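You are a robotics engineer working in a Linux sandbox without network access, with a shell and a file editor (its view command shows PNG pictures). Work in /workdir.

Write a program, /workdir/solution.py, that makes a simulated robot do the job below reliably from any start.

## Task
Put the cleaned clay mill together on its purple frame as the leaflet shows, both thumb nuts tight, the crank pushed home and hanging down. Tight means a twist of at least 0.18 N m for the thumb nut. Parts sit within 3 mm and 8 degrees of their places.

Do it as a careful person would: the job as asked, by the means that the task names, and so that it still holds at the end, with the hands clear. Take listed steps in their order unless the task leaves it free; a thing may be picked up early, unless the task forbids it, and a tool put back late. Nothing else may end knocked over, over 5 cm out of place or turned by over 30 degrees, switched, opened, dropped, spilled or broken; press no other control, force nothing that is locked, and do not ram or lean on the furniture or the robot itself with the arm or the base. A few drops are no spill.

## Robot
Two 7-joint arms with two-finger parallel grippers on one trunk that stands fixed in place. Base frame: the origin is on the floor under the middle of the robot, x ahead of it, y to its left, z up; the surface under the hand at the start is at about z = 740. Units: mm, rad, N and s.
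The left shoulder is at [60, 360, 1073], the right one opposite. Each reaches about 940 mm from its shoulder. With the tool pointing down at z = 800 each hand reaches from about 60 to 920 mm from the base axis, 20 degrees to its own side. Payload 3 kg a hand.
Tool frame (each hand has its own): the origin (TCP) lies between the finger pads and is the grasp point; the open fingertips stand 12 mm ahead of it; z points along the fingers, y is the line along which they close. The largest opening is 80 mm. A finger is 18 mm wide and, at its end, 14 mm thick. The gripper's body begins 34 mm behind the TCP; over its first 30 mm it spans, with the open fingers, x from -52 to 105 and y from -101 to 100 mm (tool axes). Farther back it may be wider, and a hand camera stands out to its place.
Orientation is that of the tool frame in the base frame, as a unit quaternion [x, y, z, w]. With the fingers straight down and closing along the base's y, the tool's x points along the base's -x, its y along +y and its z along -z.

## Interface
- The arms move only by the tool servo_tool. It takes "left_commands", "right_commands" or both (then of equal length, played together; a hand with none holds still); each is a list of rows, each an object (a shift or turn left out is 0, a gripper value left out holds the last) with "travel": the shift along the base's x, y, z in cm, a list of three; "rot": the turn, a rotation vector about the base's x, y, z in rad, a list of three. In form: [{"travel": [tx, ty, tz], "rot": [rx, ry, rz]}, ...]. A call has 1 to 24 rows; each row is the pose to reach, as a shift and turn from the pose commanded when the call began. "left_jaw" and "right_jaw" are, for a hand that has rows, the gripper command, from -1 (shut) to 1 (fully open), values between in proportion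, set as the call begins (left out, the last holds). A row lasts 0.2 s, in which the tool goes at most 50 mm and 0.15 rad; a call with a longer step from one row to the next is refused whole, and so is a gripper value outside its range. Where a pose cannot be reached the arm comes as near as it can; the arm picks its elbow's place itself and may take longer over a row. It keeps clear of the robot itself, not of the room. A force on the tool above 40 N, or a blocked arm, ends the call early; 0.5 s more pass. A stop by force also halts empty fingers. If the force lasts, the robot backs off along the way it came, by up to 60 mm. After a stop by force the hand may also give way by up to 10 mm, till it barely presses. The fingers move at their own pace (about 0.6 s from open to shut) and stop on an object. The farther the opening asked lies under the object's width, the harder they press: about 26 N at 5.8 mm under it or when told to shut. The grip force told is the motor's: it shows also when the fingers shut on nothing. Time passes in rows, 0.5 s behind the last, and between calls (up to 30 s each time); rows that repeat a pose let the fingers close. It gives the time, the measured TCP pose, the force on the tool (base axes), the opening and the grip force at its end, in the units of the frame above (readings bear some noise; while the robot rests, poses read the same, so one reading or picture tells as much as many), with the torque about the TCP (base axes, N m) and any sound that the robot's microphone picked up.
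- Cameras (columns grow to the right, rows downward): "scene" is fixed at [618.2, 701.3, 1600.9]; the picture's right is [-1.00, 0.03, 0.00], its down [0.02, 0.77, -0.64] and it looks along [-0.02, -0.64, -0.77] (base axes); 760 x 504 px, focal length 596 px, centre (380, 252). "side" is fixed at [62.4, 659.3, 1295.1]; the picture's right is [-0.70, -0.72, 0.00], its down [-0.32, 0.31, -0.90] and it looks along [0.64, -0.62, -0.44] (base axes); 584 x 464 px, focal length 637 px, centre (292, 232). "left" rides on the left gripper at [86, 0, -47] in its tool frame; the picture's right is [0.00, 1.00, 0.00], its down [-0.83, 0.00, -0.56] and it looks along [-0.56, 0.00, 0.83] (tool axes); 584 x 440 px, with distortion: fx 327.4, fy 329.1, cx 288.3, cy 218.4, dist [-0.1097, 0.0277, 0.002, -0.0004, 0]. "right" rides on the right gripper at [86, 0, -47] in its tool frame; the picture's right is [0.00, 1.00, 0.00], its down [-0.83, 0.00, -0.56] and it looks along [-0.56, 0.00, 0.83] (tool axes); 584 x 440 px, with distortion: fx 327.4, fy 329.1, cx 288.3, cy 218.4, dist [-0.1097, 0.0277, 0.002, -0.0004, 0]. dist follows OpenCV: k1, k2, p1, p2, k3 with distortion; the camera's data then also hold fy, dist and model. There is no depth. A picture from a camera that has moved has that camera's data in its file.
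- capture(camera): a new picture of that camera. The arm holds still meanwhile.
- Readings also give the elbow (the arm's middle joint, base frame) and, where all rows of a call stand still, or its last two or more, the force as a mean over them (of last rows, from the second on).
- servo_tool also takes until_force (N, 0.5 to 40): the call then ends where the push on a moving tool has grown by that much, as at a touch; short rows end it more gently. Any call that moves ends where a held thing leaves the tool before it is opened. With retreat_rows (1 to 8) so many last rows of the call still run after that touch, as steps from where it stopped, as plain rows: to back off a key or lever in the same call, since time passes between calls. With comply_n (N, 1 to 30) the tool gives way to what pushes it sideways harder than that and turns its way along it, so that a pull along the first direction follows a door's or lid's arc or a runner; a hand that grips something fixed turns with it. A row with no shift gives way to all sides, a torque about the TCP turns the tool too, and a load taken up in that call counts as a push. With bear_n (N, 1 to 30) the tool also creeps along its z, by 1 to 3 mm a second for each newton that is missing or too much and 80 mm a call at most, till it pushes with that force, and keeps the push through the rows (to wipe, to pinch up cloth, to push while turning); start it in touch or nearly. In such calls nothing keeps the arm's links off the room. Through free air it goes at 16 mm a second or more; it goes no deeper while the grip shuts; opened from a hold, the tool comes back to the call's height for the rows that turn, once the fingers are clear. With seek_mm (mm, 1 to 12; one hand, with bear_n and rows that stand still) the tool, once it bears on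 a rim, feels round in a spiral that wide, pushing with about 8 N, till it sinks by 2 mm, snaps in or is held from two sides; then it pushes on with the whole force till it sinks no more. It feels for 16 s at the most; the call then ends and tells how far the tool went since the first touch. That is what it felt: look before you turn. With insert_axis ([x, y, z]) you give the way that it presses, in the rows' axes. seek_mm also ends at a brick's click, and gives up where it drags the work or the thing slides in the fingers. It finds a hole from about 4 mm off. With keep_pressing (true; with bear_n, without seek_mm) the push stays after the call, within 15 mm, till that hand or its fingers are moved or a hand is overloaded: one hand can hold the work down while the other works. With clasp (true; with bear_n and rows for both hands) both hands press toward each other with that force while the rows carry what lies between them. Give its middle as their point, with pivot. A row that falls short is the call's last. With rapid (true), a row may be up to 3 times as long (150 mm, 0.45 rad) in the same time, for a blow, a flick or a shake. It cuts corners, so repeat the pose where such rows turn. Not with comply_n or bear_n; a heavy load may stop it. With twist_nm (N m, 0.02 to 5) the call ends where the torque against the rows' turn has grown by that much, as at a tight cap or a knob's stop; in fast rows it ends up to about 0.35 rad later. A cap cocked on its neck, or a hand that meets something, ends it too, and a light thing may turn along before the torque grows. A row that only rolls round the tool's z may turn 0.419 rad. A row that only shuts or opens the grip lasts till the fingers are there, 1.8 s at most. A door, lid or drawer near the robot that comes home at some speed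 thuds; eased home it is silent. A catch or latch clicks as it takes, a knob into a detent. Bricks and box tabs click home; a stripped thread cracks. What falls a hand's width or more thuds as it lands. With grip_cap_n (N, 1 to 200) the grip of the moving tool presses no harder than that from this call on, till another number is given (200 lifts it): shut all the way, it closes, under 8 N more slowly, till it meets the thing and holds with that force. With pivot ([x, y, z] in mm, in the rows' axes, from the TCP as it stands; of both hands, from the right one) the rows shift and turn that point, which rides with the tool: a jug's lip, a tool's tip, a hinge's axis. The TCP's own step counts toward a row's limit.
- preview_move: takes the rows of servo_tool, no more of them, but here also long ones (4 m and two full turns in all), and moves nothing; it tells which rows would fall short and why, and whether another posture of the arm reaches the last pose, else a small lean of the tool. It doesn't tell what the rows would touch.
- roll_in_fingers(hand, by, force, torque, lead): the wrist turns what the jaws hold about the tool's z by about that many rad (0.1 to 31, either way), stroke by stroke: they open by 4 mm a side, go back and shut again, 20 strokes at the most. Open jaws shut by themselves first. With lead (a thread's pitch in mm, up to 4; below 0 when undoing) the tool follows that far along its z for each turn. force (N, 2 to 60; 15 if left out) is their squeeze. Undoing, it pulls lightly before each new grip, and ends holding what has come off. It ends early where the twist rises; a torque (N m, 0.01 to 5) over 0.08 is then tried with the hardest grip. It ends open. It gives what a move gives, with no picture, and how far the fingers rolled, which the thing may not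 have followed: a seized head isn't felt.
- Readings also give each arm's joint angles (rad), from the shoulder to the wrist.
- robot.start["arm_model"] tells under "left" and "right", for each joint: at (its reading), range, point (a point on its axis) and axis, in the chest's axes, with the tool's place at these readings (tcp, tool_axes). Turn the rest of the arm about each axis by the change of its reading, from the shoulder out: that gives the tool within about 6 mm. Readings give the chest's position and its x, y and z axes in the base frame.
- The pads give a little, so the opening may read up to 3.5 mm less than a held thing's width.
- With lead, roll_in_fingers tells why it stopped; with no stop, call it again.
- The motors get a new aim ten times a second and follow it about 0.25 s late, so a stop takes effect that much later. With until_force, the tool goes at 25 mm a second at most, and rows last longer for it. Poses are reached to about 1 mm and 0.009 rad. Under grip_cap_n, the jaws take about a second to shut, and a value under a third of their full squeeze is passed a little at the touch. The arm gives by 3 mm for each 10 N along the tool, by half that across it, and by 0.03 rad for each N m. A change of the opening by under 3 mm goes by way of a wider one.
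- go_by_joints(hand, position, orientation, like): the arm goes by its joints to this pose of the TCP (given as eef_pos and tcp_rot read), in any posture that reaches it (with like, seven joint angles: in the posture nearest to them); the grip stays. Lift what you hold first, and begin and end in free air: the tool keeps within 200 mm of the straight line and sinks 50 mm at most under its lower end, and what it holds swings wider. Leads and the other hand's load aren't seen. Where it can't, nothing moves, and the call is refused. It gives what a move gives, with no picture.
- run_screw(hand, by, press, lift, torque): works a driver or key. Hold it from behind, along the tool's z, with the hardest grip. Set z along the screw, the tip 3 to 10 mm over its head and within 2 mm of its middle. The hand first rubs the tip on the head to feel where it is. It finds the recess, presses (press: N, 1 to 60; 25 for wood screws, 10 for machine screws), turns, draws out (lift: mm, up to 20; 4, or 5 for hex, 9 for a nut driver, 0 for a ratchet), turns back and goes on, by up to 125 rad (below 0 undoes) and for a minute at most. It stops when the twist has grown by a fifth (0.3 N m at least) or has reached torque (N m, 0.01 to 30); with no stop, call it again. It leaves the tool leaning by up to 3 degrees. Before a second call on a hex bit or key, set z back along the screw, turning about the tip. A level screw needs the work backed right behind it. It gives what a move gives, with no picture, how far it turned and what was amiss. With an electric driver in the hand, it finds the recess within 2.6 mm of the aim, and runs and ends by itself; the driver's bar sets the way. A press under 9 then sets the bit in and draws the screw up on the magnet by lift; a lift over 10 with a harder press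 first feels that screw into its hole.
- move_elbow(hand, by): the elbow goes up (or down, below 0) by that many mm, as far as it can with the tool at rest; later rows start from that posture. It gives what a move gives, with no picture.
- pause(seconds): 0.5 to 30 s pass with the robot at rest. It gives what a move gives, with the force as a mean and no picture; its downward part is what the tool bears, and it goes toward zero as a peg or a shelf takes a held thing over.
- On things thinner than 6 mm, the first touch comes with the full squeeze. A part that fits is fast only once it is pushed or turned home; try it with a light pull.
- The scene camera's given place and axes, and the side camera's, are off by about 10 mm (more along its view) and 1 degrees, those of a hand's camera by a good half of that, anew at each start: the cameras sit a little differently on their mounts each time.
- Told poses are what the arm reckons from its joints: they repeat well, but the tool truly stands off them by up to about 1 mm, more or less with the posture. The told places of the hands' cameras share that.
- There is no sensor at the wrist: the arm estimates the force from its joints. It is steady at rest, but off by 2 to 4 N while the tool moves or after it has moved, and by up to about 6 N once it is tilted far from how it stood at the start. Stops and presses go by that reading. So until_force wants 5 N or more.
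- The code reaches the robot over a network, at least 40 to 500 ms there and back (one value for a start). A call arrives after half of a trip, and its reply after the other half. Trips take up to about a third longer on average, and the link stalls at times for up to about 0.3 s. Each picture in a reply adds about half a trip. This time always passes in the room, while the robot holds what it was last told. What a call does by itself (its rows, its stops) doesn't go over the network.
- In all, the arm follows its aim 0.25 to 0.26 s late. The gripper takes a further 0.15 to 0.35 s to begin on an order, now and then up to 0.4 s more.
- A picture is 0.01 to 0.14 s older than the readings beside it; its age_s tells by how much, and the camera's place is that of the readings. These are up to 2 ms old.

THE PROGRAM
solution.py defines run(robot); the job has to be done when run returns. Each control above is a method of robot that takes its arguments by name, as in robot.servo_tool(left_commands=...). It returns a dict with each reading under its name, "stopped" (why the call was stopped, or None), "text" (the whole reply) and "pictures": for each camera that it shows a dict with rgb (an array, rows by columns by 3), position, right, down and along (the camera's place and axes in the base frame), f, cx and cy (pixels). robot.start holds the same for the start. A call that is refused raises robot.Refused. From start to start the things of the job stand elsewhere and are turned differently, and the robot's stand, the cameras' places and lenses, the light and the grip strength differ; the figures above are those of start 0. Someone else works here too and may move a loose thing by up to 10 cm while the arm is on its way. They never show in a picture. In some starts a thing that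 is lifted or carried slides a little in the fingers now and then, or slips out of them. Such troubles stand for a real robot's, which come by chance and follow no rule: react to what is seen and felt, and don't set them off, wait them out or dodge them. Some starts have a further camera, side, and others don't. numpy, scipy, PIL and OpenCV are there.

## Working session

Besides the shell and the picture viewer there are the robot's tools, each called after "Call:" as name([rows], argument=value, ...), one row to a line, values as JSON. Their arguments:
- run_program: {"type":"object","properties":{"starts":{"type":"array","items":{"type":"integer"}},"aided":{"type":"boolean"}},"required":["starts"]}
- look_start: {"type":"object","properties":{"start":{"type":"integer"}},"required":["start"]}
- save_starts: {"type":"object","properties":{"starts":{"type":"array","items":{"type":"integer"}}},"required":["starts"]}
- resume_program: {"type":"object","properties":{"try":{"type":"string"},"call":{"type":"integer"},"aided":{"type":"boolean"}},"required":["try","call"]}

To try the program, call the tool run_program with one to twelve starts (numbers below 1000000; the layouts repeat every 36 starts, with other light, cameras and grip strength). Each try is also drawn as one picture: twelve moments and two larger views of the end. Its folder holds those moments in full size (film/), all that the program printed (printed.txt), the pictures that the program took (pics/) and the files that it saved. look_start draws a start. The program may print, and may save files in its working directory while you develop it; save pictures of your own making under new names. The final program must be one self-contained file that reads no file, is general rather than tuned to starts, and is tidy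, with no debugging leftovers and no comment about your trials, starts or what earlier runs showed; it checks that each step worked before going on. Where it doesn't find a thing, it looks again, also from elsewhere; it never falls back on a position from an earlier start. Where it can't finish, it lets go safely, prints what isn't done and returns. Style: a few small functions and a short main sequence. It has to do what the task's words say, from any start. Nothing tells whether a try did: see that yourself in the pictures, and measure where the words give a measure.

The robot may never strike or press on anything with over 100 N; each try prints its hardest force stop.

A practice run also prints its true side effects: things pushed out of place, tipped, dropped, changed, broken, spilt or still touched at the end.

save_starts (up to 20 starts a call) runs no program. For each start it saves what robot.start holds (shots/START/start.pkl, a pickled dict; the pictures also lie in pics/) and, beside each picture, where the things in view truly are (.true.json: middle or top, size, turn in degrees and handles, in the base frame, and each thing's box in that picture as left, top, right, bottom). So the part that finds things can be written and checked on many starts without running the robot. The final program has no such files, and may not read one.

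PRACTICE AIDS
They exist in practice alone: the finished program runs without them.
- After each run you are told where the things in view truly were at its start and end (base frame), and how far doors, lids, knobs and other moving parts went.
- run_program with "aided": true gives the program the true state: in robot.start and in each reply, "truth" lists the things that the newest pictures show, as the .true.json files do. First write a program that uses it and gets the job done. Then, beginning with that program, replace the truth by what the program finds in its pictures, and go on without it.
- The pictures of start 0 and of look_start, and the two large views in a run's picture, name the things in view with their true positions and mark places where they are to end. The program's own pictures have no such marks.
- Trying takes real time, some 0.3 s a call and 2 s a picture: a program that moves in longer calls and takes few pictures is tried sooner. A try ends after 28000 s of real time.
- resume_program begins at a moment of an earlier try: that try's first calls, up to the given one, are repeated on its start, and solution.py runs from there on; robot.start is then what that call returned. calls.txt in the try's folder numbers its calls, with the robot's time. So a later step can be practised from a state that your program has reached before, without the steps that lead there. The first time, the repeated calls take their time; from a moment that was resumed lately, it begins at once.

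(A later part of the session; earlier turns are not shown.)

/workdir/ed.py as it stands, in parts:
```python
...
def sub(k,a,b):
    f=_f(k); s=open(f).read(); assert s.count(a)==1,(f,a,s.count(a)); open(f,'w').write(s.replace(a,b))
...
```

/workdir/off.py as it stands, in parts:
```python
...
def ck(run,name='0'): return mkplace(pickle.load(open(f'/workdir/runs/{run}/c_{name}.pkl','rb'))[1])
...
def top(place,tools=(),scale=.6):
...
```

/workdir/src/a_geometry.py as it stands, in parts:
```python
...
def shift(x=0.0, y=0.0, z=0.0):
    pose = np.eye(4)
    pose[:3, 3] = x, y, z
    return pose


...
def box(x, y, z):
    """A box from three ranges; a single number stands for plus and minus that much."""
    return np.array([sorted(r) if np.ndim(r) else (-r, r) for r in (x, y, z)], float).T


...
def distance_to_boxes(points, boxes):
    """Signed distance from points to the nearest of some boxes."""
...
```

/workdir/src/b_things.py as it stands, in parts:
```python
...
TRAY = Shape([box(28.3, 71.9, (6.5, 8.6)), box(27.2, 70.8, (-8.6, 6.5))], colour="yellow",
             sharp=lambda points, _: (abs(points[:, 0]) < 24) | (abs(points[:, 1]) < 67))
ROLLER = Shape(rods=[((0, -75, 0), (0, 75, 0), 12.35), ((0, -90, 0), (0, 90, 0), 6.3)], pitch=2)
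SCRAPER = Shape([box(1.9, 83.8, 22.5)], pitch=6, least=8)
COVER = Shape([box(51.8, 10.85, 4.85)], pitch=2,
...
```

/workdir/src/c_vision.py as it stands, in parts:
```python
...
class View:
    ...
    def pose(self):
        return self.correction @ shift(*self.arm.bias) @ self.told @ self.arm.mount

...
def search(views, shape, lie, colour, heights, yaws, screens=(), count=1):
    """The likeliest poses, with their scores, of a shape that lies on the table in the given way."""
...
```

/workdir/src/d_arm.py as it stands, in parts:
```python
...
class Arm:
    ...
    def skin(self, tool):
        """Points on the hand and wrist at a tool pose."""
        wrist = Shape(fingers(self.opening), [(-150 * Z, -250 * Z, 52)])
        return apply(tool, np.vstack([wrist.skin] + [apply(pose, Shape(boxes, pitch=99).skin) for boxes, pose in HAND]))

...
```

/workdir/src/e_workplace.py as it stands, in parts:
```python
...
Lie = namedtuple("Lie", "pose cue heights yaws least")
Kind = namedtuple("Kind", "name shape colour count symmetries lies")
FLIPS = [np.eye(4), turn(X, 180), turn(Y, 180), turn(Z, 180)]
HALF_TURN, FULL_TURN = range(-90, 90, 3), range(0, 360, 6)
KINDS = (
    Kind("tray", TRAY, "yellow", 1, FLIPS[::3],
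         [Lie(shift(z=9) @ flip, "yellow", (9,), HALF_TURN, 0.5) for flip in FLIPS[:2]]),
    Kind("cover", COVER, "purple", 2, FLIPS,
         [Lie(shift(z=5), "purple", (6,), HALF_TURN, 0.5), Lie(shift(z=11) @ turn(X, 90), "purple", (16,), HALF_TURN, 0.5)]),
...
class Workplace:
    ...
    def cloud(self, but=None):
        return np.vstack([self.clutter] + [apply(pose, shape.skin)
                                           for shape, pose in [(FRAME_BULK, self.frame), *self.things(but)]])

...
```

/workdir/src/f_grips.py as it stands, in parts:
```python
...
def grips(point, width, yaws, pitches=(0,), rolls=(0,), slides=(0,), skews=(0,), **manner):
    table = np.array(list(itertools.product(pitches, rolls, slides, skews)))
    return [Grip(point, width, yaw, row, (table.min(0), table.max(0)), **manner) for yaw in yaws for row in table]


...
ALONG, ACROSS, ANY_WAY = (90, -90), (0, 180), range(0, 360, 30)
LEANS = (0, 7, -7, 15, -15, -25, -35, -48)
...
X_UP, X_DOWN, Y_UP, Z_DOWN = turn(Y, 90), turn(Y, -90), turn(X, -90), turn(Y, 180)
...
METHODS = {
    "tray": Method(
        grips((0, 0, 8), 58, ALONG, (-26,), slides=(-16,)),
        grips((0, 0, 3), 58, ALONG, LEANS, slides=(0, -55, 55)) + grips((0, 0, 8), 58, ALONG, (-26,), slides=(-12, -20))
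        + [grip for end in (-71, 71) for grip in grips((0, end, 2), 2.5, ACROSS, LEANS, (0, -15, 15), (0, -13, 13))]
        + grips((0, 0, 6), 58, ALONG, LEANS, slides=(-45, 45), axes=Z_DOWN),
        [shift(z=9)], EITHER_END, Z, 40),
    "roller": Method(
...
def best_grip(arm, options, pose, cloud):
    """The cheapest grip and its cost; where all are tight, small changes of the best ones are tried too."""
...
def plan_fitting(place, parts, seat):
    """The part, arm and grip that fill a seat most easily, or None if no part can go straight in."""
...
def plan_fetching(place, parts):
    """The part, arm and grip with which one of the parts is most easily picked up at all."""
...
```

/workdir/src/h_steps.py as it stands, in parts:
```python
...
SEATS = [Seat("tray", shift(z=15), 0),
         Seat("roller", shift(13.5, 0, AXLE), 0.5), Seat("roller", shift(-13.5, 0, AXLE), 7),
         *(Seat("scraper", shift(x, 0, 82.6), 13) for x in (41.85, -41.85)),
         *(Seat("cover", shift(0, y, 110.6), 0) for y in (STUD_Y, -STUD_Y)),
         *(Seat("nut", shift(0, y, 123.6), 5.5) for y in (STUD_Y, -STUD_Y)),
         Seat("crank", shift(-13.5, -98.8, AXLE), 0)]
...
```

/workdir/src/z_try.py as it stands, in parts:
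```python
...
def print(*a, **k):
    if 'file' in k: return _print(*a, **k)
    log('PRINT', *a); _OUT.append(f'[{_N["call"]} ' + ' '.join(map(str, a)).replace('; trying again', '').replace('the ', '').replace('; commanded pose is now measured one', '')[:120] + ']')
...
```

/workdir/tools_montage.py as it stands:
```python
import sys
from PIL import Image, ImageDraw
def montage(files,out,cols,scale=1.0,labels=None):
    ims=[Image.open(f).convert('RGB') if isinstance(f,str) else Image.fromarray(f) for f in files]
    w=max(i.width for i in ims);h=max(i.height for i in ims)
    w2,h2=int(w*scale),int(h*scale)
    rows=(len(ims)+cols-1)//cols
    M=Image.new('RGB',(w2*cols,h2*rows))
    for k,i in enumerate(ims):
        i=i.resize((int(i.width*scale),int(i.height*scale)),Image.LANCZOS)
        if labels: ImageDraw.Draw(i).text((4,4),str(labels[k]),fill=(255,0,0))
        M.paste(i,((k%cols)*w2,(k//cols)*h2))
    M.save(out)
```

View /workdir/start0/pics/000_scene.png

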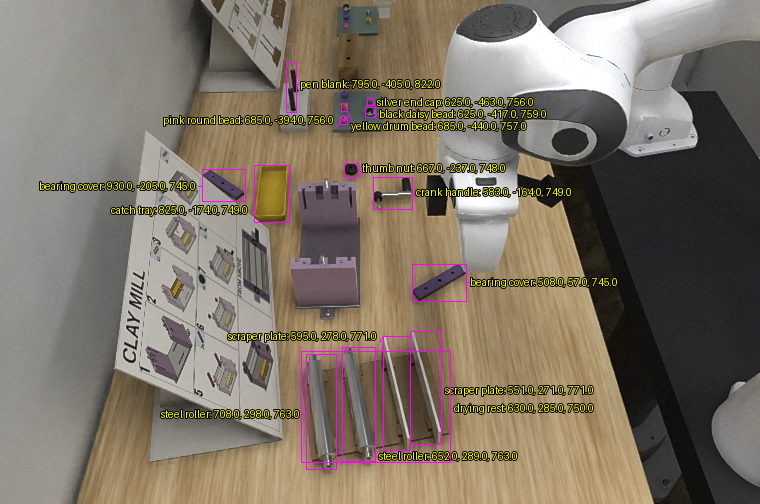

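```bash
cd /workdir && cat ed.py off.py lg.sh show.py mz.py build.sh replay.py; ls runs | tail -30; ls
```

```text
import re,glob,ast
def _f(k): return glob.glob(f'/workdir/src/{k}_*.py')[0] if len(k)==1 else k
def sub(k,a,b):
    f=_f(k); s=open(f).read(); assert s.count(a)==1,(f,a,s.count(a)); open(f,'w').write(s.replace(a,b))
def fn(k,name,new):
    """replace function or method by name"""
    f=_f(k); s=open(f).read(); ns=[n for n in ast.walk(ast.parse(s)) if isinstance(n,(ast.FunctionDef,ast.ClassDef)) and n.name==name]; assert len(ns)==1,(name,len(ns))
    n=ns[0]; L=s.split('\n'); first=min([n.lineno]+[d.lineno for d in n.decorator_list])
    end=n.end_lineno
    if not new:
        while end<len(L) and not L[end].strip(): end+=1
    L[first-1:end]=new.strip('\n').split('\n') if new else []; open(f,'w').write('\n'.join(L))
"""offline helpers: load(run,n) -> (place, arm, view, truth)"""
import pickle,glob,os,numpy as np,cv2
from solution import *
import solution as S_
np.set_printoptions(suppress=True,linewidth=220,precision=1)
_st=pickle.load(open('/workdir/shots/0/start.pkl','rb'))
def _unpack(g):
    if g is None: return None
    if isinstance(g, tuple): return METHODS[g[0]].fitting[g[1]]
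    x = Grip.__new__(Grip); vars(x).update(g); return x
def mkplace(s,opening=80):
    place=Workplace.__new__(Workplace); readings={k:v for k,v in _st.items() if k!='pictures'}
    readings['left_opening']=readings['right_opening']=opening
    place.parts=[Part(kind) for kind in KINDS for _ in range(kind.count)]
    for p,d in zip(place.parts,s['parts']): vars(p).update(d)
    place.arms=[Arm.__new__(Arm) for _ in range(2)]
    for a,d in zip(place.arms,s['arms']):
        vars(a).update(d,robot=None,readings=readings); a.part=None if a.part is None else place.parts[a.part]; a.grip=_unpack(d.get('grip'))
    place.frame,place.fixed,place.clutter=s['frame'],list(zip((LEAFLET_BULK,REST),s['fixed'])),s['clutter'] if s['clutter'] is not None else np.zeros((0,3))
    return place
def load(run,n):
    d=pickle.load(open(f'/workdir/runs/{run}/v{n:03d}.pkl','rb')); place=mkplace(d['state'],d['opening'])
    arm=place.arms[d['arm']=='right']; t=d.get('truth'); t=t['things'] if isinstance(t,dict) else t
    return place,arm,View(arm,d['picture']),t
def numbers(run): return sorted(int(os.path.basename(f)[1:-4]) for f in glob.glob(f'/workdir/runs/{run}/v*.pkl'))
def runs(pat): return sorted((os.path.basename(d) for d in glob.glob('/workdir/runs/'+pat)),key=lambda r:(r[:3],int(r.split('start')[1])))
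def true_of(t,name,near):
    c=[x for x in t or [] if name in x['name']]
    return min(c,key=lambda x:np.linalg.norm(x['centre']-near)) if c else None
def draw(view,shape,pose,col=(255,0,0),im=None):
    im=view.rgb.copy() if im is None else im
    c=inverse(view.pose)@pose; q=apply(c,shape.outline(inverse(c)[:3,3])[0])
    for u,v in view.pixels(q[q[:,2]>5]): cv2.circle(im,(int(round(u)),int(round(v))),1,col,-1)
    return im
from tools_montage import montage
def ck(run,name='0'): return mkplace(pickle.load(open(f'/workdir/runs/{run}/c_{name}.pkl','rb'))[1])
def full(run,n):
    place,arm,v,t=load(run,n); place.clutter=ck(run).clutter; return place,arm,v,t
def top(place,tools=(),scale=.6):
    im=np.full((int(850*scale),int(1250*scale),3),255,np.uint8)
    def put(P,col):
        for p in P[np.argsort(P[:,2])]:
            h=np.clip((p[2]-TABLE)/170,0,1); cv2.circle(im,(int((560-p[1])*scale),int((1120-p[0])*scale)),1,tuple(int(c*h+210*(1-h)*(c>0)+150*(1-h)*(c==0)) for c in col),-1)
    put(place.clutter,(255,0,0)); put(place.cloud()[len(place.clutter):],(0,0,255))
    for arm,T in tools: put(arm.skin(T),(0,160,0))
    return im
#!/bin/bash
# lg.sh RUN from to [width] (call numbers); keeps only best fit per view/shape
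python - "$@" <<'PY'
import sys,re
run,a,b=sys.argv[1],int(sys.argv[2]),int(sys.argv[3]); w=int(sys.argv[4]) if len(sys.argv)>4 else 200
n=0; out=[]
for l in open(f'/workdir/runs/{run}/log.txt'):
    if l[0]=='#': n=int(l.split()[0][1:])
    if not a<=n<=b: continue
    l=re.sub(r" M \[.*?\]","",l.rstrip())
    for x,y in (("(the readings are from after the stop)",""),("; the commanded pose is now the measured one",""),(", "," "),("'",""),("left_jaw","jaw"),("right_jaw","jaw"),("until_force","uf"),("stopped in row",""),(" hand out of reach approached as far as the arm can"," OOR"),(" (1 is at the shoulder)","")): l=l.replace(x,y)
    l=re.sub(r"the force on the tool changed.*","touch",l); l=re.sub(r" +"," ",l).replace("[ ","[").replace(" ]","]")
    m=re.search(r"F \[(.*?)\]",l)
    if m and max(abs(float(v)) for v in m[1].split())<4.5: l=l.replace(m[0]+' ','')
    if ' FRAME sup' in l: continue
    if ' sup ' in l and out and out[-1].split()[:3]==l.split()[:3]:
        if float(l.split()[3])-.17>float(out[-1].split()[3]): out[-1]=l
        continue
    out.append(l)
print('\n'.join(o[:w] for o in out))
PY
"""show.py RUN n n n ... [cols] : overlays of the fits in these views"""
import sys,pickle,os,glob,numpy as np,cv2
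from tools_montage import montage
d=glob.glob('/workdir/runs/'+sys.argv[1])[0]; ims=[]; lab=[]
args=[a for a in sys.argv[2:] if '=' not in a]; o=dict(a.split('=') for a in sys.argv[2:] if '=' in a)
allv=sorted(int(os.path.basename(f)[1:-4]) for f in glob.glob(d+'/v*.pkl')); ns=[]
for a in args: ns+=[n for n in allv if int(a.split('-')[0])<=n<=int(a.split('-')[-1])]
for n in ns:
    im=pickle.load(open(f'{d}/v{n:03d}.pkl','rb'))['picture']['rgb'].copy()
    im=np.uint8(np.clip(im*min(2,130/np.median(im)),0,255)) if o.get('gain','1')=='1' else im
    fits={}
    if os.path.exists(f'{d}/o{n:03d}.pkl') and o.get('raw')!='1':
        with open(f'{d}/o{n:03d}.pkl','rb') as f:
            while f.peek(1):
                name,s,px=pickle.load(f)
                if s>=fits.get(name,(-1,))[0]: fits[name]=(s,px)
    for name,(s,px) in fits.items():
        for u,v in px:
            if abs(u)<2000 and abs(v)<2000: cv2.circle(im,(int(round(u)),int(round(v))),1,(0,255,0) if name=='FRAME' else (255,0,0),-1)
    ims.append(im[::-1,::-1].copy()); lab.append(f'{n} '+' '.join(f'{k}{v[0]:.2f}' for k,v in fits.items()))
montage(ims,'/workdir/tmp/a.png',int(o.get('c',4)),float(o.get('s',.75)),lab)
import re,sys,glob
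for f in sorted(glob.glob(f'/workdir/runs/{sys.argv[1]}/log.txt')):
    print(f.split('/')[-2]); on=False
    for l in open(f):
        if not l.startswith('#'): continue
        m=re.search(r"-> \[(.*?)\] F \[(.*?)\] M \[(.*?)\] o (\S+) (\S+)",l); z=float(m[1].split(',')[2]); mz=float(m[3].split(',')[2]); fz=float(m[2].split(',')[2])
        if 'roll_in' in l:
            on=True; r=re.search(r"rolled': ([-\d.]+), 'strokes': (\d+)",l); st=re.search(r"'stopped': '([^']*)",l)
            print('\n ',l.split()[0],l.split()[1],'roll z',z,'rad',r[1],r[2],(st[1][:int(sys.argv[2]) if len(sys.argv)>2 else 30] if st else ''),end=' | ')
        elif on and ("jaw': -1.0" in l): print(f'grip {m[4]} {m[5]}N {mz:.2f}:',end=' ')
        elif on and ' 2r [0. 0. 0.]' in l.replace('-0.','0.').replace('[ ','[').replace('  ',' '): print(int(round(mz*100)),end=' ')
        elif on and '53.]' in l: on=False
    print()
#!/bin/bash
cd /workdir; cat src/[a-h]_*.py "$@" > solution.py; python -m pyflakes solution.py 2>/dev/null | grep -v "unused\|redefinition" ; python -c "import solution"
from off import *
from truth import things
import time,resource
def replay(run):
    i=int(run.split('start')[1])
    ds=[pickle.load(open(f'/workdir/runs/{run}/v{n:03d}.pkl','rb')) for n in numbers(run)[:16]]
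    if len(ds)<16: return None,None
    class R: start=pickle.load(open(f'/workdir/shots/{i}/start.pkl','rb'))
    place=Workplace(R); it=iter(ds); out=[]
    def look_from(arm,poses):
        vs=[]
        for p in poses:
            d=next(it); assert d['arm']==arm.name
            arm.offsets=d['state']['arms'][arm.name=='right']['offsets']; vs.append(View(arm,d['picture']))
        return vs
    S_.look_from=look_from
    cal=calibrate
    def c2(*a): r=cal(*a); out.append('cal%.2f'%r[1])
    S_.calibrate=c2
    f=Workplace.find
    def f2(self,part,views,*a,**k):
        r=f(self,part,views,*a,**k); place.views=views
        t=true_of(things(i),part.kind.name,part.pose[:3,3]) if part.pose is not None else None
        out.append(f'{part.kind.name[:3]}{r:.2f}/'+('%.0f'%np.linalg.norm((t['centre']-part.pose[:3,3])[:2]) if t else '-'))
    Workplace.find=f2
    try: S_.survey(place)
    finally: Workplace.find=f
    return place,out
012_start10
012_start11
012_start12
012_start2
012_start3
012_start4
012_start5
012_start6
012_start8
012_start9
013_start0
014_start0
015_start0
015_start1
015_start3
015_start4
016_start0
016_start12
016_start3
016_start4
016_start6
016_start9
017_start16
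017_start19
017_start23
017_start25
017_start27
017_start3
017_start6
017_start7
build.sh
ed.py
jt.py
lg.sh
lib0.py
log.txt
mz.py
off.py
pics
replay.py
runs
shots
show.py
solution.py
src
start0
t1.py
t10.py
t2.py
t3.py
t4.py
t5.py
t6.py
t7.py
t8.py
t9.py
tmp
tools_montage.py
truth.py
v0.py
```

```bash
cd /workdir && python - <<'E'
from ed import *
sub('b','''             sharp=lambda points, _: (abs(points[:, 0]) < 24) | (abs(points[:, 1]) < 67))
''','''             sharp=lambda points, _: (abs(points[:, 0]) < 24) | (abs(points[:, 1]) < 67))
TRAY.skin = TRAY.skin[distance_to_boxes(TRAY.skin, [box(26, 69, (-7, 9))]) > 0]
''')
sub('e','''    Kind("tray", TRAY, "yellow", 1, FLIPS[::3],
         [Lie(shift(z=9) @ flip, "yellow", (9,), HALF_TURN, 0.5) for flip in FLIPS[:2]]),
''','''    Kind("tray", TRAY, "yellow", 1, FLIPS[::3], [Lie(shift(z=9), "yellow", (9,), HALF_TURN, 0.5)]),
''')
sub('f','''        + [grip for end in (-71, 71) for grip in grips((0, end, 2), 2.5, ACROSS, LEANS, (0, -15, 15), (0, -13, 13))]
        + grips((0, 0, 6), 58, ALONG, LEANS, slides=(-45, 45), axes=Z_DOWN),
''','''        + [grip for end in (-71, 71) for grip in grips((0, end, 2), 2.5, ACROSS, LEANS, (0, -15, 15), (0, -13, 13))],
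''')
E
./build.sh; cat > tmp/x.py <<'E'
from off import *
ims=[];lab=[]
for run in ('017_start16','017_start23','017_start25','017_start7'):
    place=ck(run); tray=place.parts[0]
    p=plan_fitting(place,[tray],SEATS[0])
    print(run,tray.pose[:3,3],'fit',p is not None)
    m=METHODS['tray']
    for arm in place.arms:
        g,c=best_grip(arm,m.fetching+m.fitting,tray.pose,place.cloud())
        print('  ',arm.name,round(c,1),g.width,g.pose[:3,3],(tray.pose@g.pose)[:3,2].round(2).tolist())
    part,arm,g=plan_fetching(place,[tray])
    ims.append(top(place,[(arm,tray.pose@g.pose)])); lab.append(run)
montage(ims,'tmp/a.png',2,1,lab)
E
python - < tmp/x.py
```

```text
017_start16 [ 943.2 -306.4  749. ] fit False
   left 5919.4 58 [-0.  -0.   6.6] [-0.0, 0.0, -1.0]
   right 2.0 2.5 [-0.4 71.9 11.7] [0.28, -0.0, -0.96]
017_start23 [ 878.8 -263.7  748.9] fit False
   left 5919.4 58 [-0.  -0.   6.6] [-0.0, -0.0, -1.0]
   right 2.3 2.5 [13.9 71.   7.5] [0.26, 0.03, -0.97]
017_start25 [ 926.2 -181.4  748.9] fit False
   left 5919.4 58 [-0.  -0.   6.6] [-0.0, 0.0, -1.0]
   right 2.6 2.5 [-12.5  71.3  10.6] [0.46, 0.15, -0.88]
017_start7 [ 817.5 -184.5  748.9] fit False
   left 77.8 2.5 [-11.3 -71.8  13.4] [0.25, -0.41, -0.88]
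   right 1.5 2.5 [  0.  -71.9  10.7] [0.26, 0.01, -0.97]
```

View /workdir/tmp/a.png

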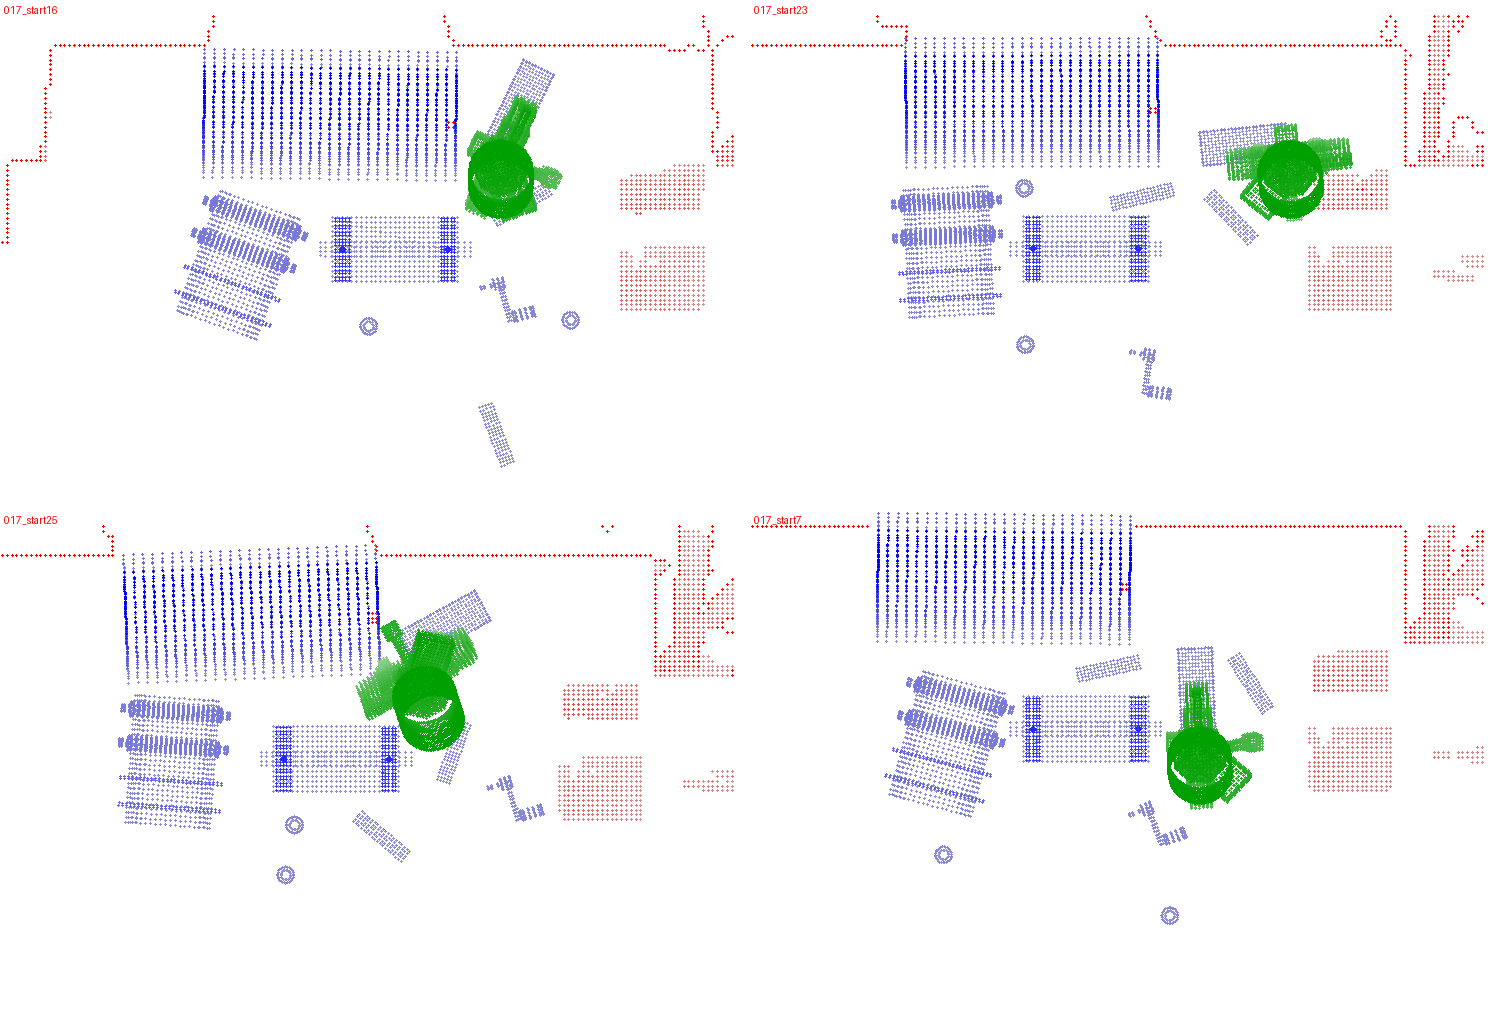

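```bash
cd /workdir && grep -n "PRINT" runs/01[567]_*/log.txt | cut -c1-220 | sed 's/runs\///; s/\/log.txt//' | awk '!s[substr($0,1,12) substr($0,index($0,"PRINT"),40)]++'; python mz.py '017_start[36]' 60
```

```text
015_start0:336:PRINT the other hand could not come to watch; trying again
015_start0:361:PRINT giving up: too many mishaps in one step. Not in place: scraper, cover, cover, nut, nut, crank
015_start1:323:PRINT the other hand could not come to watch; trying again
015_start1:719:PRINT the crank does not sit in its place; trying again
015_start1:726:PRINT the crank lies where no hand can get at it; trying again
015_start1:741:PRINT the crank is nowhere to be seen; trying again
015_start1:801:PRINT the crank is nowhere to be seen; trying again
015_start1:802:PRINT giving up: too many mishaps in one step. Not in place: crank
015_start3:52:PRINT the right arm was stopped on its way: out of reach; trying again
015_start3:61:PRINT the right arm was stopped on its way: out of reach; trying again
015_start3:70:PRINT the right arm was stopped on its way: out of reach; trying again
015_start3:72:PRINT giving up: too many mishaps in one step. Not in place: tray, roller, roller, scraper, scraper, cover, cover, nut, nut, crank
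015_start4:241:PRINT the right arm was stopped on its way: stopped in row 8 (right hand): the held thing left the tool; the commanded pose is now the measured one; trying again
015_start4:373:PRINT the left arm was stopped on its way: stopped in row 13 (left hand): the held thing left the tool; the commanded pose is now the measured one; trying again
015_start4:406:PRINT the hands could not meet to pass the scraper; trying again
015_start4:459:PRINT the other hand could not come to watch; trying again
015_start4:476:PRINT giving up: too many mishaps in one step. Not in place: scraper, cover, cover, nut, nut, crank
016_start0:489:PRINT the nut is no longer where it was; trying again
016_start3:213:PRINT the hands could not meet to pass the roller; trying again
016_start3:255:PRINT giving up: the left arm refused to move: it found no way there; nothing moved. Not in place: cover, cover, roller, crank, scraper, scraper, nut, nut
016_start3:258:PRINT the left arm was stopped on its way: out of reach; trying again
016_start4:456:PRINT the right arm was stopped on its way: out of reach; trying again
016_start6:69:PRINT the right arm was stopped on its way: stopped in row 12 (right hand): the held thing left the tool; the commanded pose is now the measured one; trying again
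016_start6:142:PRINT the cover was not between the fingers; trying again
016_start6:307:PRINT the hands could not meet to pass the roller; trying again
016_start6:330:PRINT giving up: the left arm refused to move: it found no way there; nothing moved. Not in place: cover, cover, roller, crank, scraper, scraper, nut, nut
016_start9:569:PRINT the right arm was stopped on its way: out of reach; trying again
017_start16:28:PRINT the tray lies where no hand can get at it; trying again
017_start16:59:PRINT giving up: too many mishaps in one step. Not in place: tray, cover, cover, roller, roller, crank, scraper, scraper, nut, nut
017_start19:348:PRINT the scraper did not go in; trying again
017_start23:28:PRINT the tray lies where no hand can get at it; trying again
017_start23:76:PRINT giving up: too many mishaps in one step. Not in place: tray, cover, cover, roller, roller, crank, scraper, scraper, nut, nut
017_start25:28:PRINT the tray lies where no hand can get at it; trying again
017_start25:106:PRINT giving up: too many mishaps in one step. Not in place: tray, cover, cover, roller, roller, crank, scraper, scraper, nut, nut
017_start27:259:PRINT the roller did not go in; trying again
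017_start3:405:PRINT the right arm was stopped on its way: out of reach; trying again
017_start6:102:PRINT the tray did not go in; trying again
017_start6:172:PRINT the cover was not between the fingers; trying again
017_start7:35:PRINT the tray was not between the fingers; trying again
017_start7:81:PRINT the hands could not meet to pass the tray; trying again
017_start7:101:PRINT the hands could not meet to pass the tray; trying again
017_start7:184:PRINT giving up: too many mishaps in one step. Not in place: tray, cover, cover, roller, roller, crank, scraper, scraper, nut, nut
017_start3

  #243 t561 roll z 876.1 rad 3.002 2  | 12 
  #246 t635 roll z 872.9 rad 19.722 7  | 
  #249 t706 roll z 870.7 rad 15.533 7 the twist at the wrist rose to the torque asked for | -11 -2 -3 -2 -13 -14 6 1 -5 -7 grip 27.0 25.4N -0.17: 12 13 -7 10 -16 -11 0 8 19 16 30 20 16 35 27 8 13 35 30 27 37 
  #304 t811 roll z 876.3 rad 3.002 2  | 
  #306 t877 roll z 875.6 rad 17.104 6  | 
  #308 t944 roll z 871.3 rad 17.104 6  | 
  #310 t963 roll z 871.9 rad 0.977 2 the twist at the wrist rose to the torque asked for | 8 8 12 9 13 11 6 4 1 -7 grip 26.6 25.5N 0.05: 19 21 32 18 27 24 29 25 28 30 24 20 30 35 32 33 27 20 17 22 13 11 15 5 -3 -5 0 24 38 45 37 50 
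017_start6

  #275 t666 roll z 876.0 rad 3.002 2  | -18 
  #278 t741 roll z 874.2 rad 19.897 7  | 
  #281 t812 roll z 872.6 rad 15.254 7 the twist at the wrist rose to the torque asked for | -22 -21 -17 -23 -24 -21 -14 -16 -16 -10 grip 27.4 21.2N -0.10: -5 3 -1 11 6 11 4 -14 -14 -8 -28 -36 -35 -31 -10 -5 14 -9 20 22 29 12 
  #338 t921 roll z 875.9 rad 3.002 3  | 
  #340 t989 roll z 873.5 rad 17.453 7  | 
  #342 t1074 roll z 870.0 rad 16.877 9 the twist at the wrist rose to the torque asked for | -13 -11 -6 -14 -15 -14 -17 -18 -13 -17 grip 27.0 21.1N -0.10: 4 0 17 16 11 17 23 16 22 8 6 4 -8 -2 11 11 5 5 3 2 -6 -2 17 19 25 20 21 
```

```bash
cd /workdir && ./lg.sh 017_start3 400 412 260; grep -E "^#(27[0-9]|28[0-6]|34[6-9]|35[0-9]) " runs/017_start3/log.txt | sed -E 's/ -> / /; s/\{.*jaw.: ([-0-9.]+)\}/jaw\1/' | cut -c1-170
```

```text
#270 t736 l 2r [0. 0. 0.]  [705.0, 188.3, 871.0] F [-0.7, 2.8, -0.3] M [0.2, 0.23, 0.08] o 25.6 25.3 
#271 t738 l 2r [0. 0. 0.]  [705.0, 188.3, 871.0] F [-2.0, 3.5, -0.5] M [0.01, -0.09, 0.19] o 25.6 24.8 
#272 t739 l 2r [0. 0. 0.]  [705.0, 188.3, 871.0] F [-1.3, 3.7, -0.6] M [-0.22, -0.07, 0.16] o 25.6 24.9 
#273 t740 l 2r [0. 0. 0.]  [704.9, 188.3, 871.0] F [-1.6, 4.0, 0.0] M [-0.23, 0.18, 0.3] o 25.6 25.0 
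#274 t741 l 2r [0. 0. 0.]  [704.9, 188.3, 871.0] F [-1.6, 2.5, 1.9] M [-0.06, 0.34, 0.2] o 25.6 25.1 
#275 t742 l 2r [0. 0. 0.]  [704.9, 188.3, 870.9] F [-0.8, 3.2, 0.9] M [-0.04, -0.1, 0.16] o 25.6 24.7 
#276 t744 l 2r [0. 0. 0.]  [704.9, 188.3, 870.9] F [-0.7, 4.8, 0.9] M [-0.38, 0.26, 0.35] o 25.6 24.9 
#277 t745 l 2r [0. 0. 0.]  [704.9, 188.4, 870.9] F [-0.6, 3.2, 0.4] M [0.16, 0.04, 0.27] o 25.6 24.7 
#278 t746 l 2r [0. 0. 0.]  [704.9, 188.4, 870.9] F [-1.6, 3.8, 1.0] M [-0.15, 0.0, 0.08] o 25.6 24.8 
#279 t747 l 2r [0. 0. 0.]  [704.9, 188.4, 870.9] F [-3.7, 4.3, 3.5] M [0.01, 0.06, 0.13] o 25.6 25.2 
#280 t748 l 2r [0. 0. 0.]  [704.9, 188.4, 870.8] F [-0.6, 4.5, 1.6] M [-0.34, 0.36, 0.35] o 25.6 24.8 
#281 t750 l 2r [0. 0. 0.]  [705.1, 188.3, 870.8] F [0.1, 3.0, 0.7] M [0.05, 0.36, 0.3] o 25.8 25.5 
#282 t751 l 2r [0. 0. 0.]  [705.3, 188.3, 870.8] F [0.3, 3.1, 0.4] M [0.14, 0.12, 0.27] o 26.0 24.9 
#283 t752 l 2r [0. 0. 0.]  [705.5, 188.2, 870.8] F [2.3, 4.2, 0.9] M [-0.31, 0.18, 0.37] o 26.2 25.0 
#284 t754 l 5r [0. 0. 0.] jaw-0.05 [705.4, 187.3, 870.7] F [0.5, 0.1, 2.1] M [-0.09, 0.12, 0.01] o 38.2 0.1 
#285 t756 l 5r [0. 0. 0.] jaw-0.04 [705.4, 187.3, 870.7] F [0.4, 0.1, 2.0] M [-0.05, 0.08, -0.01] o 38.2 0.1 
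#286 t758 l 6r [ 0.  0. 53.]  [704.9, 187.4, 923.9] F [1.3, -0.1, -1.6] M [-0.06, 0.13, -0.03] o 38.2 0.0 
#346 t1008 r 2r [0. 0. 0.]  [704.1, 12.3, 871.6] F [-1.6, 3.9, 0.2] M [-0.06, -0.11, 0.15] o 26.4 24.6 
#347 t1010 r 2r [0. 0. 0.]  [704.3, 12.3, 871.6] F [-1.1, 3.0, 1.8] M [0.07, 0.11, 0.05] o 26.2 25.3 
#348 t1011 r 2r [0. 0. 0.]  [704.4, 12.3, 871.6] F [-1.2, 1.0, 1.7] M [0.04, 0.05, -0.03] o 26.0 24.5 
#349 t1012 r 2r [0. 0. 0.]  [704.4, 12.3, 871.6] F [-0.8, 0.7, 2.2] M [0.19, -0.08, -0.05] o 25.8 25.0 
#350 t1013 r 2r [0. 0. 0.]  [704.4, 12.3, 871.7] F [0.2, 2.2, 3.0] M [-0.2, 0.14, 0.0] o 25.6 24.7 
#351 t1014 r 2r [0. 0. 0.]  [704.3, 12.4, 871.6] F [-1.7, 0.8, 3.9] M [-0.01, -0.12, 0.24] o 25.6 25.2 
#352 t1016 r 2r [0. 0. 0.]  [704.3, 12.4, 871.6] F [-0.6, 1.8, 3.1] M [-0.15, 0.03, 0.38] o 25.6 24.8 
#353 t1017 r 2r [0. 0. 0.]  [704.3, 12.4, 871.6] F [2.1, 3.2, 2.5] M [0.14, -0.24, 0.45] o 25.6 25.2 
#354 t1018 r 2r [0. 0. 0.]  [704.3, 12.5, 871.6] F [-0.7, 4.1, 1.8] M [0.17, -0.37, 0.37] o 25.6 25.0 
#355 t1019 r 2r [0. 0. 0.]  [704.4, 12.4, 871.6] F [-2.8, 3.3, 4.2] M [-0.07, -0.04, 0.5] o 25.6 25.2 
#356 t1021 r 5r [0. 0. 0.] jaw-0.05 [704.7, 11.8, 871.5] F [0.0, 1.6, 2.0] M [-0.01, -0.08, 0.1] o 37.6 0.0 
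#357 t1023 r 5r [0. 0. 0.] jaw-0.06 [704.7, 11.8, 871.5] F [-0.1, 1.7, 1.7] M [-0.03, -0.09, 0.1] o 37.6 0.1 
#358 t1025 r 6r [-0.  0. 53.]  [704.5, 11.7, 924.2] F [-1.4, 1.3, 1.3] M [-0.04, -0.09, 0.08] o 37.6 0.0 
#359 t1028 r 9r [-44.9  -7.8  82.5] jaw1.0 [659.5, 3.9, 1006.6] F [1.0, 3.7, 0.6] M [-0.28, 0.01, 0.11] o 79.6 0.2 
```

```bash
cd /workdir && cat > mz.py <<'E'
import re,sys,glob
for f in sorted(glob.glob(f'/workdir/runs/{sys.argv[1]}/log.txt')):
    print(f.split('/')[-2],end=''); on=False; shut=False; full=len(sys.argv)>2
    for l in open(f):
        if not l.startswith('#'): continue
        m=re.search(r"-> \[(.*?)\] F \[(.*?)\] M \[(.*?)\] o (\S+) (\S+)",l); z=float(m[1].split(',')[2]); mz=float(m[3].split(',')[2]); o=float(m[4]); g=float(m[5])
        if 'roll_in' in l:
            on=True; r=re.search(r"rolled': ([-\d.]+), 'strokes': (\d+)",l); st=re.search(r"'stopped': '([^']*)",l)
            if "'by': 3," in l: print('\n ',l.split()[0],end='')
            print(f' r{float(r[1]):.1f}{"!" if st else ""}',end='')
        elif on and g>10:
            if not shut: seq=[]; print(f' [{g:.0f}N {o}',end='')
            shut=True; seq.append((o,mz))
        elif on and shut:
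            shut=False; print(f' n{len(seq)}',*(f'{int(round(a*10))%100}:{int(round((b-mz)*100))}' for a,b in seq[(-9 if full else -1):]),end=']')
        elif on and '53.]' in l: on=False
    print()
E
python mz.py '01[567]_start*' 1 | grep -B1 '\['  | grep -v '^--'; grep -n -B6 "PRINT" runs/017_start3/log.txt | cut -c1-330 | head -12
```

```text
015_start0
015_start1 r19.9 r15.7 r2.7! [22N 26.3 n19 73:16 73:14 70:14 68:-15 68:-1 65:-17 60:-38 57:-26 55:7] r6.2! [22N 25.5 n19 73:28 73:44 73:-1 73:4 73:10 70:16 68:14 68:-12 65:14] [22N 26.8 r17.5 r15.7 r4.8! n14 65:-18 65:-14 55:4 55:11 55:14 55:38 55:17 60:18 63:50]
016_start0
  #232 r3.0 r16.9 r16.9 r1.9! [26N 25.6 n9 56:-34 56:17 56:10 56:16 56:1 56:30 56:24 56:14 56:33]
  #275 r3.0 r17.5 r17.5 r0.4! [26N 26.5 n31 72:10 68:12 68:4 66:9 65:-8 63:-16 61:6 59:-1 56:-7]
016_start12
  #209 r3.0 r19.9 r15.3! [42N 26.6 n18 55:-2 55:13 55:9 55:-8 55:6 55:24 55:21 55:29 55:28]
  #274 r3.0 r17.6 r15.4 r2.2! [42N 27.0 n30 55:-13 55:-14 55:20 55:26 55:19 55:29 55:48 55:64 55:61]
016_start4
  #212 r3.0 r17.1 r17.1 r8.7 r9.8 r2.4! [32N 26.5 n6 65:-7 65:18 67:17 67:16 70:25 70:29]
  #257 r3.0 r17.5 r17.5 r0.4! [32N 27.3 n31 54:33 54:31 57:46 57:40 57:51 57:35 59:32 59:41 62:36]
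016_start9
  #212 r3.0 r19.7 r15.7! [31N 25.5 n31 70:29 70:47 70:39 74:34 74:36 74:47 74:44 74:22 74:28]
  #285 r3.0 r17.1 r17.1 r2.7! [31N 25.5 n5 55:0 55:36 55:30 55:39 55:41]
017_start19
  #242 r3.0 r19.9 r15.3! [37N 25.9 n8 59:13 59:32 59:39 59:29 59:41 59:45 59:51 59:57]
  #292 r3.0 r17.5 r17.5 r0.2! [37N 25.6 n7 56:10 56:19 56:18 56:32 56:22 56:37 56:29]
017_start27
  #227 r3.0 r16.9 r16.9 r1.1! [25N 26.6 n35 72:7 72:12 72:10 72:11 74:10 74:1 74:7 74:10 72:11] r0.3! [26N 27.2 n23 62:4 60:14 58:4 56:13 56:23 56:19 56:51 58:43 60:48]
  #353 r3.0 r17.5 r17.5 r0.4! [25N 25.6 n35 72:19 74:8 74:7 74:6 72:14 72:-10 72:5 72:-8 70:2] r0.2! [26N 27.4 n17 68:11 64:10 64:-5 60:3 58:-5 56:7 56:30 56:38 56:33]
017_start3
  #243 r3.0 r19.7 r15.5! [25N 27.0 n22 56:15 56:34 56:26 56:7 56:12 56:34 58:29 60:26 62:36]
  #304 r3.0 r17.1 r17.1 r1.0! [26N 26.6 n33 62:-5 60:-13 58:-15 56:-10 56:14 56:28 56:35 56:27 56:40]
017_start6
  #275 r3.0 r19.9 r15.3! [21N 27.4 n23 58:-22 56:-1 56:4 56:23 56:0 56:29 56:31 56:38 56:21]
  #338 r3.0 r17.5 r16.9! [21N 27.0 n28 66:16 62:15 61:7 58:11 56:30 56:32 56:38 56:33 56:34]
399-#178 t407 r 22r [ 0.  -0.  -7.5] {'until_force': 14} -> [704.0, 187.7, 877.2] F [-0.6, 1.9, 2.0] M [-0.24, 0.07, -0.13] o 21.5 25.1 
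400-#179 t409 r 6r [  0.   -0.  -14.5] {'until_force': 8} -> [703.8, 187.8, 863.0] F [-0.3, 1.7, 2.7] M [-0.14, 0.0, 0.05] o 21.5 24.5 
401-#180 t411 r 5r [0. 0. 0.] {'right_jaw': -0.28} -> [703.8, 187.8, 863.0] F [-0.7, 1.9, 3.6] M [-0.15, -0.01, 0.02] o 29.4 0.1 
402-#181 t413 r 6r [-4.6  0.1 51.6]  -> [699.1, 187.5, 914.3] F [1.0, 2.1, 3.8] M [-0.15, 0.28, -0.17] o 29.4 0.1 
403-#182 t419 r 24r [-29.8  -6.6  62.2] {'right_jaw': 1.0} -> [669.5, 181.9, 976.2] F [0.4, 0.2, -0.3] M [0.14, 0.04, 0.13] o 79.4 0.1 
404-#183 t421 r 8r [-8.1 -1.8 17. ] {'right_jaw': 1.0} -> [664.4, 179.7, 985.3] F [1.0, 0.9, -0.2] M [-0.09, 0.0, 0.07] o 79.4 0.1 {'right hand out of reach, approached as far as the arm can': 'row 4 (row 4: the arm is stretched; short by 3.0 mm and 0.105 rad)'}
405:PRINT the right arm was stopped on its way: out of reach; trying again
```

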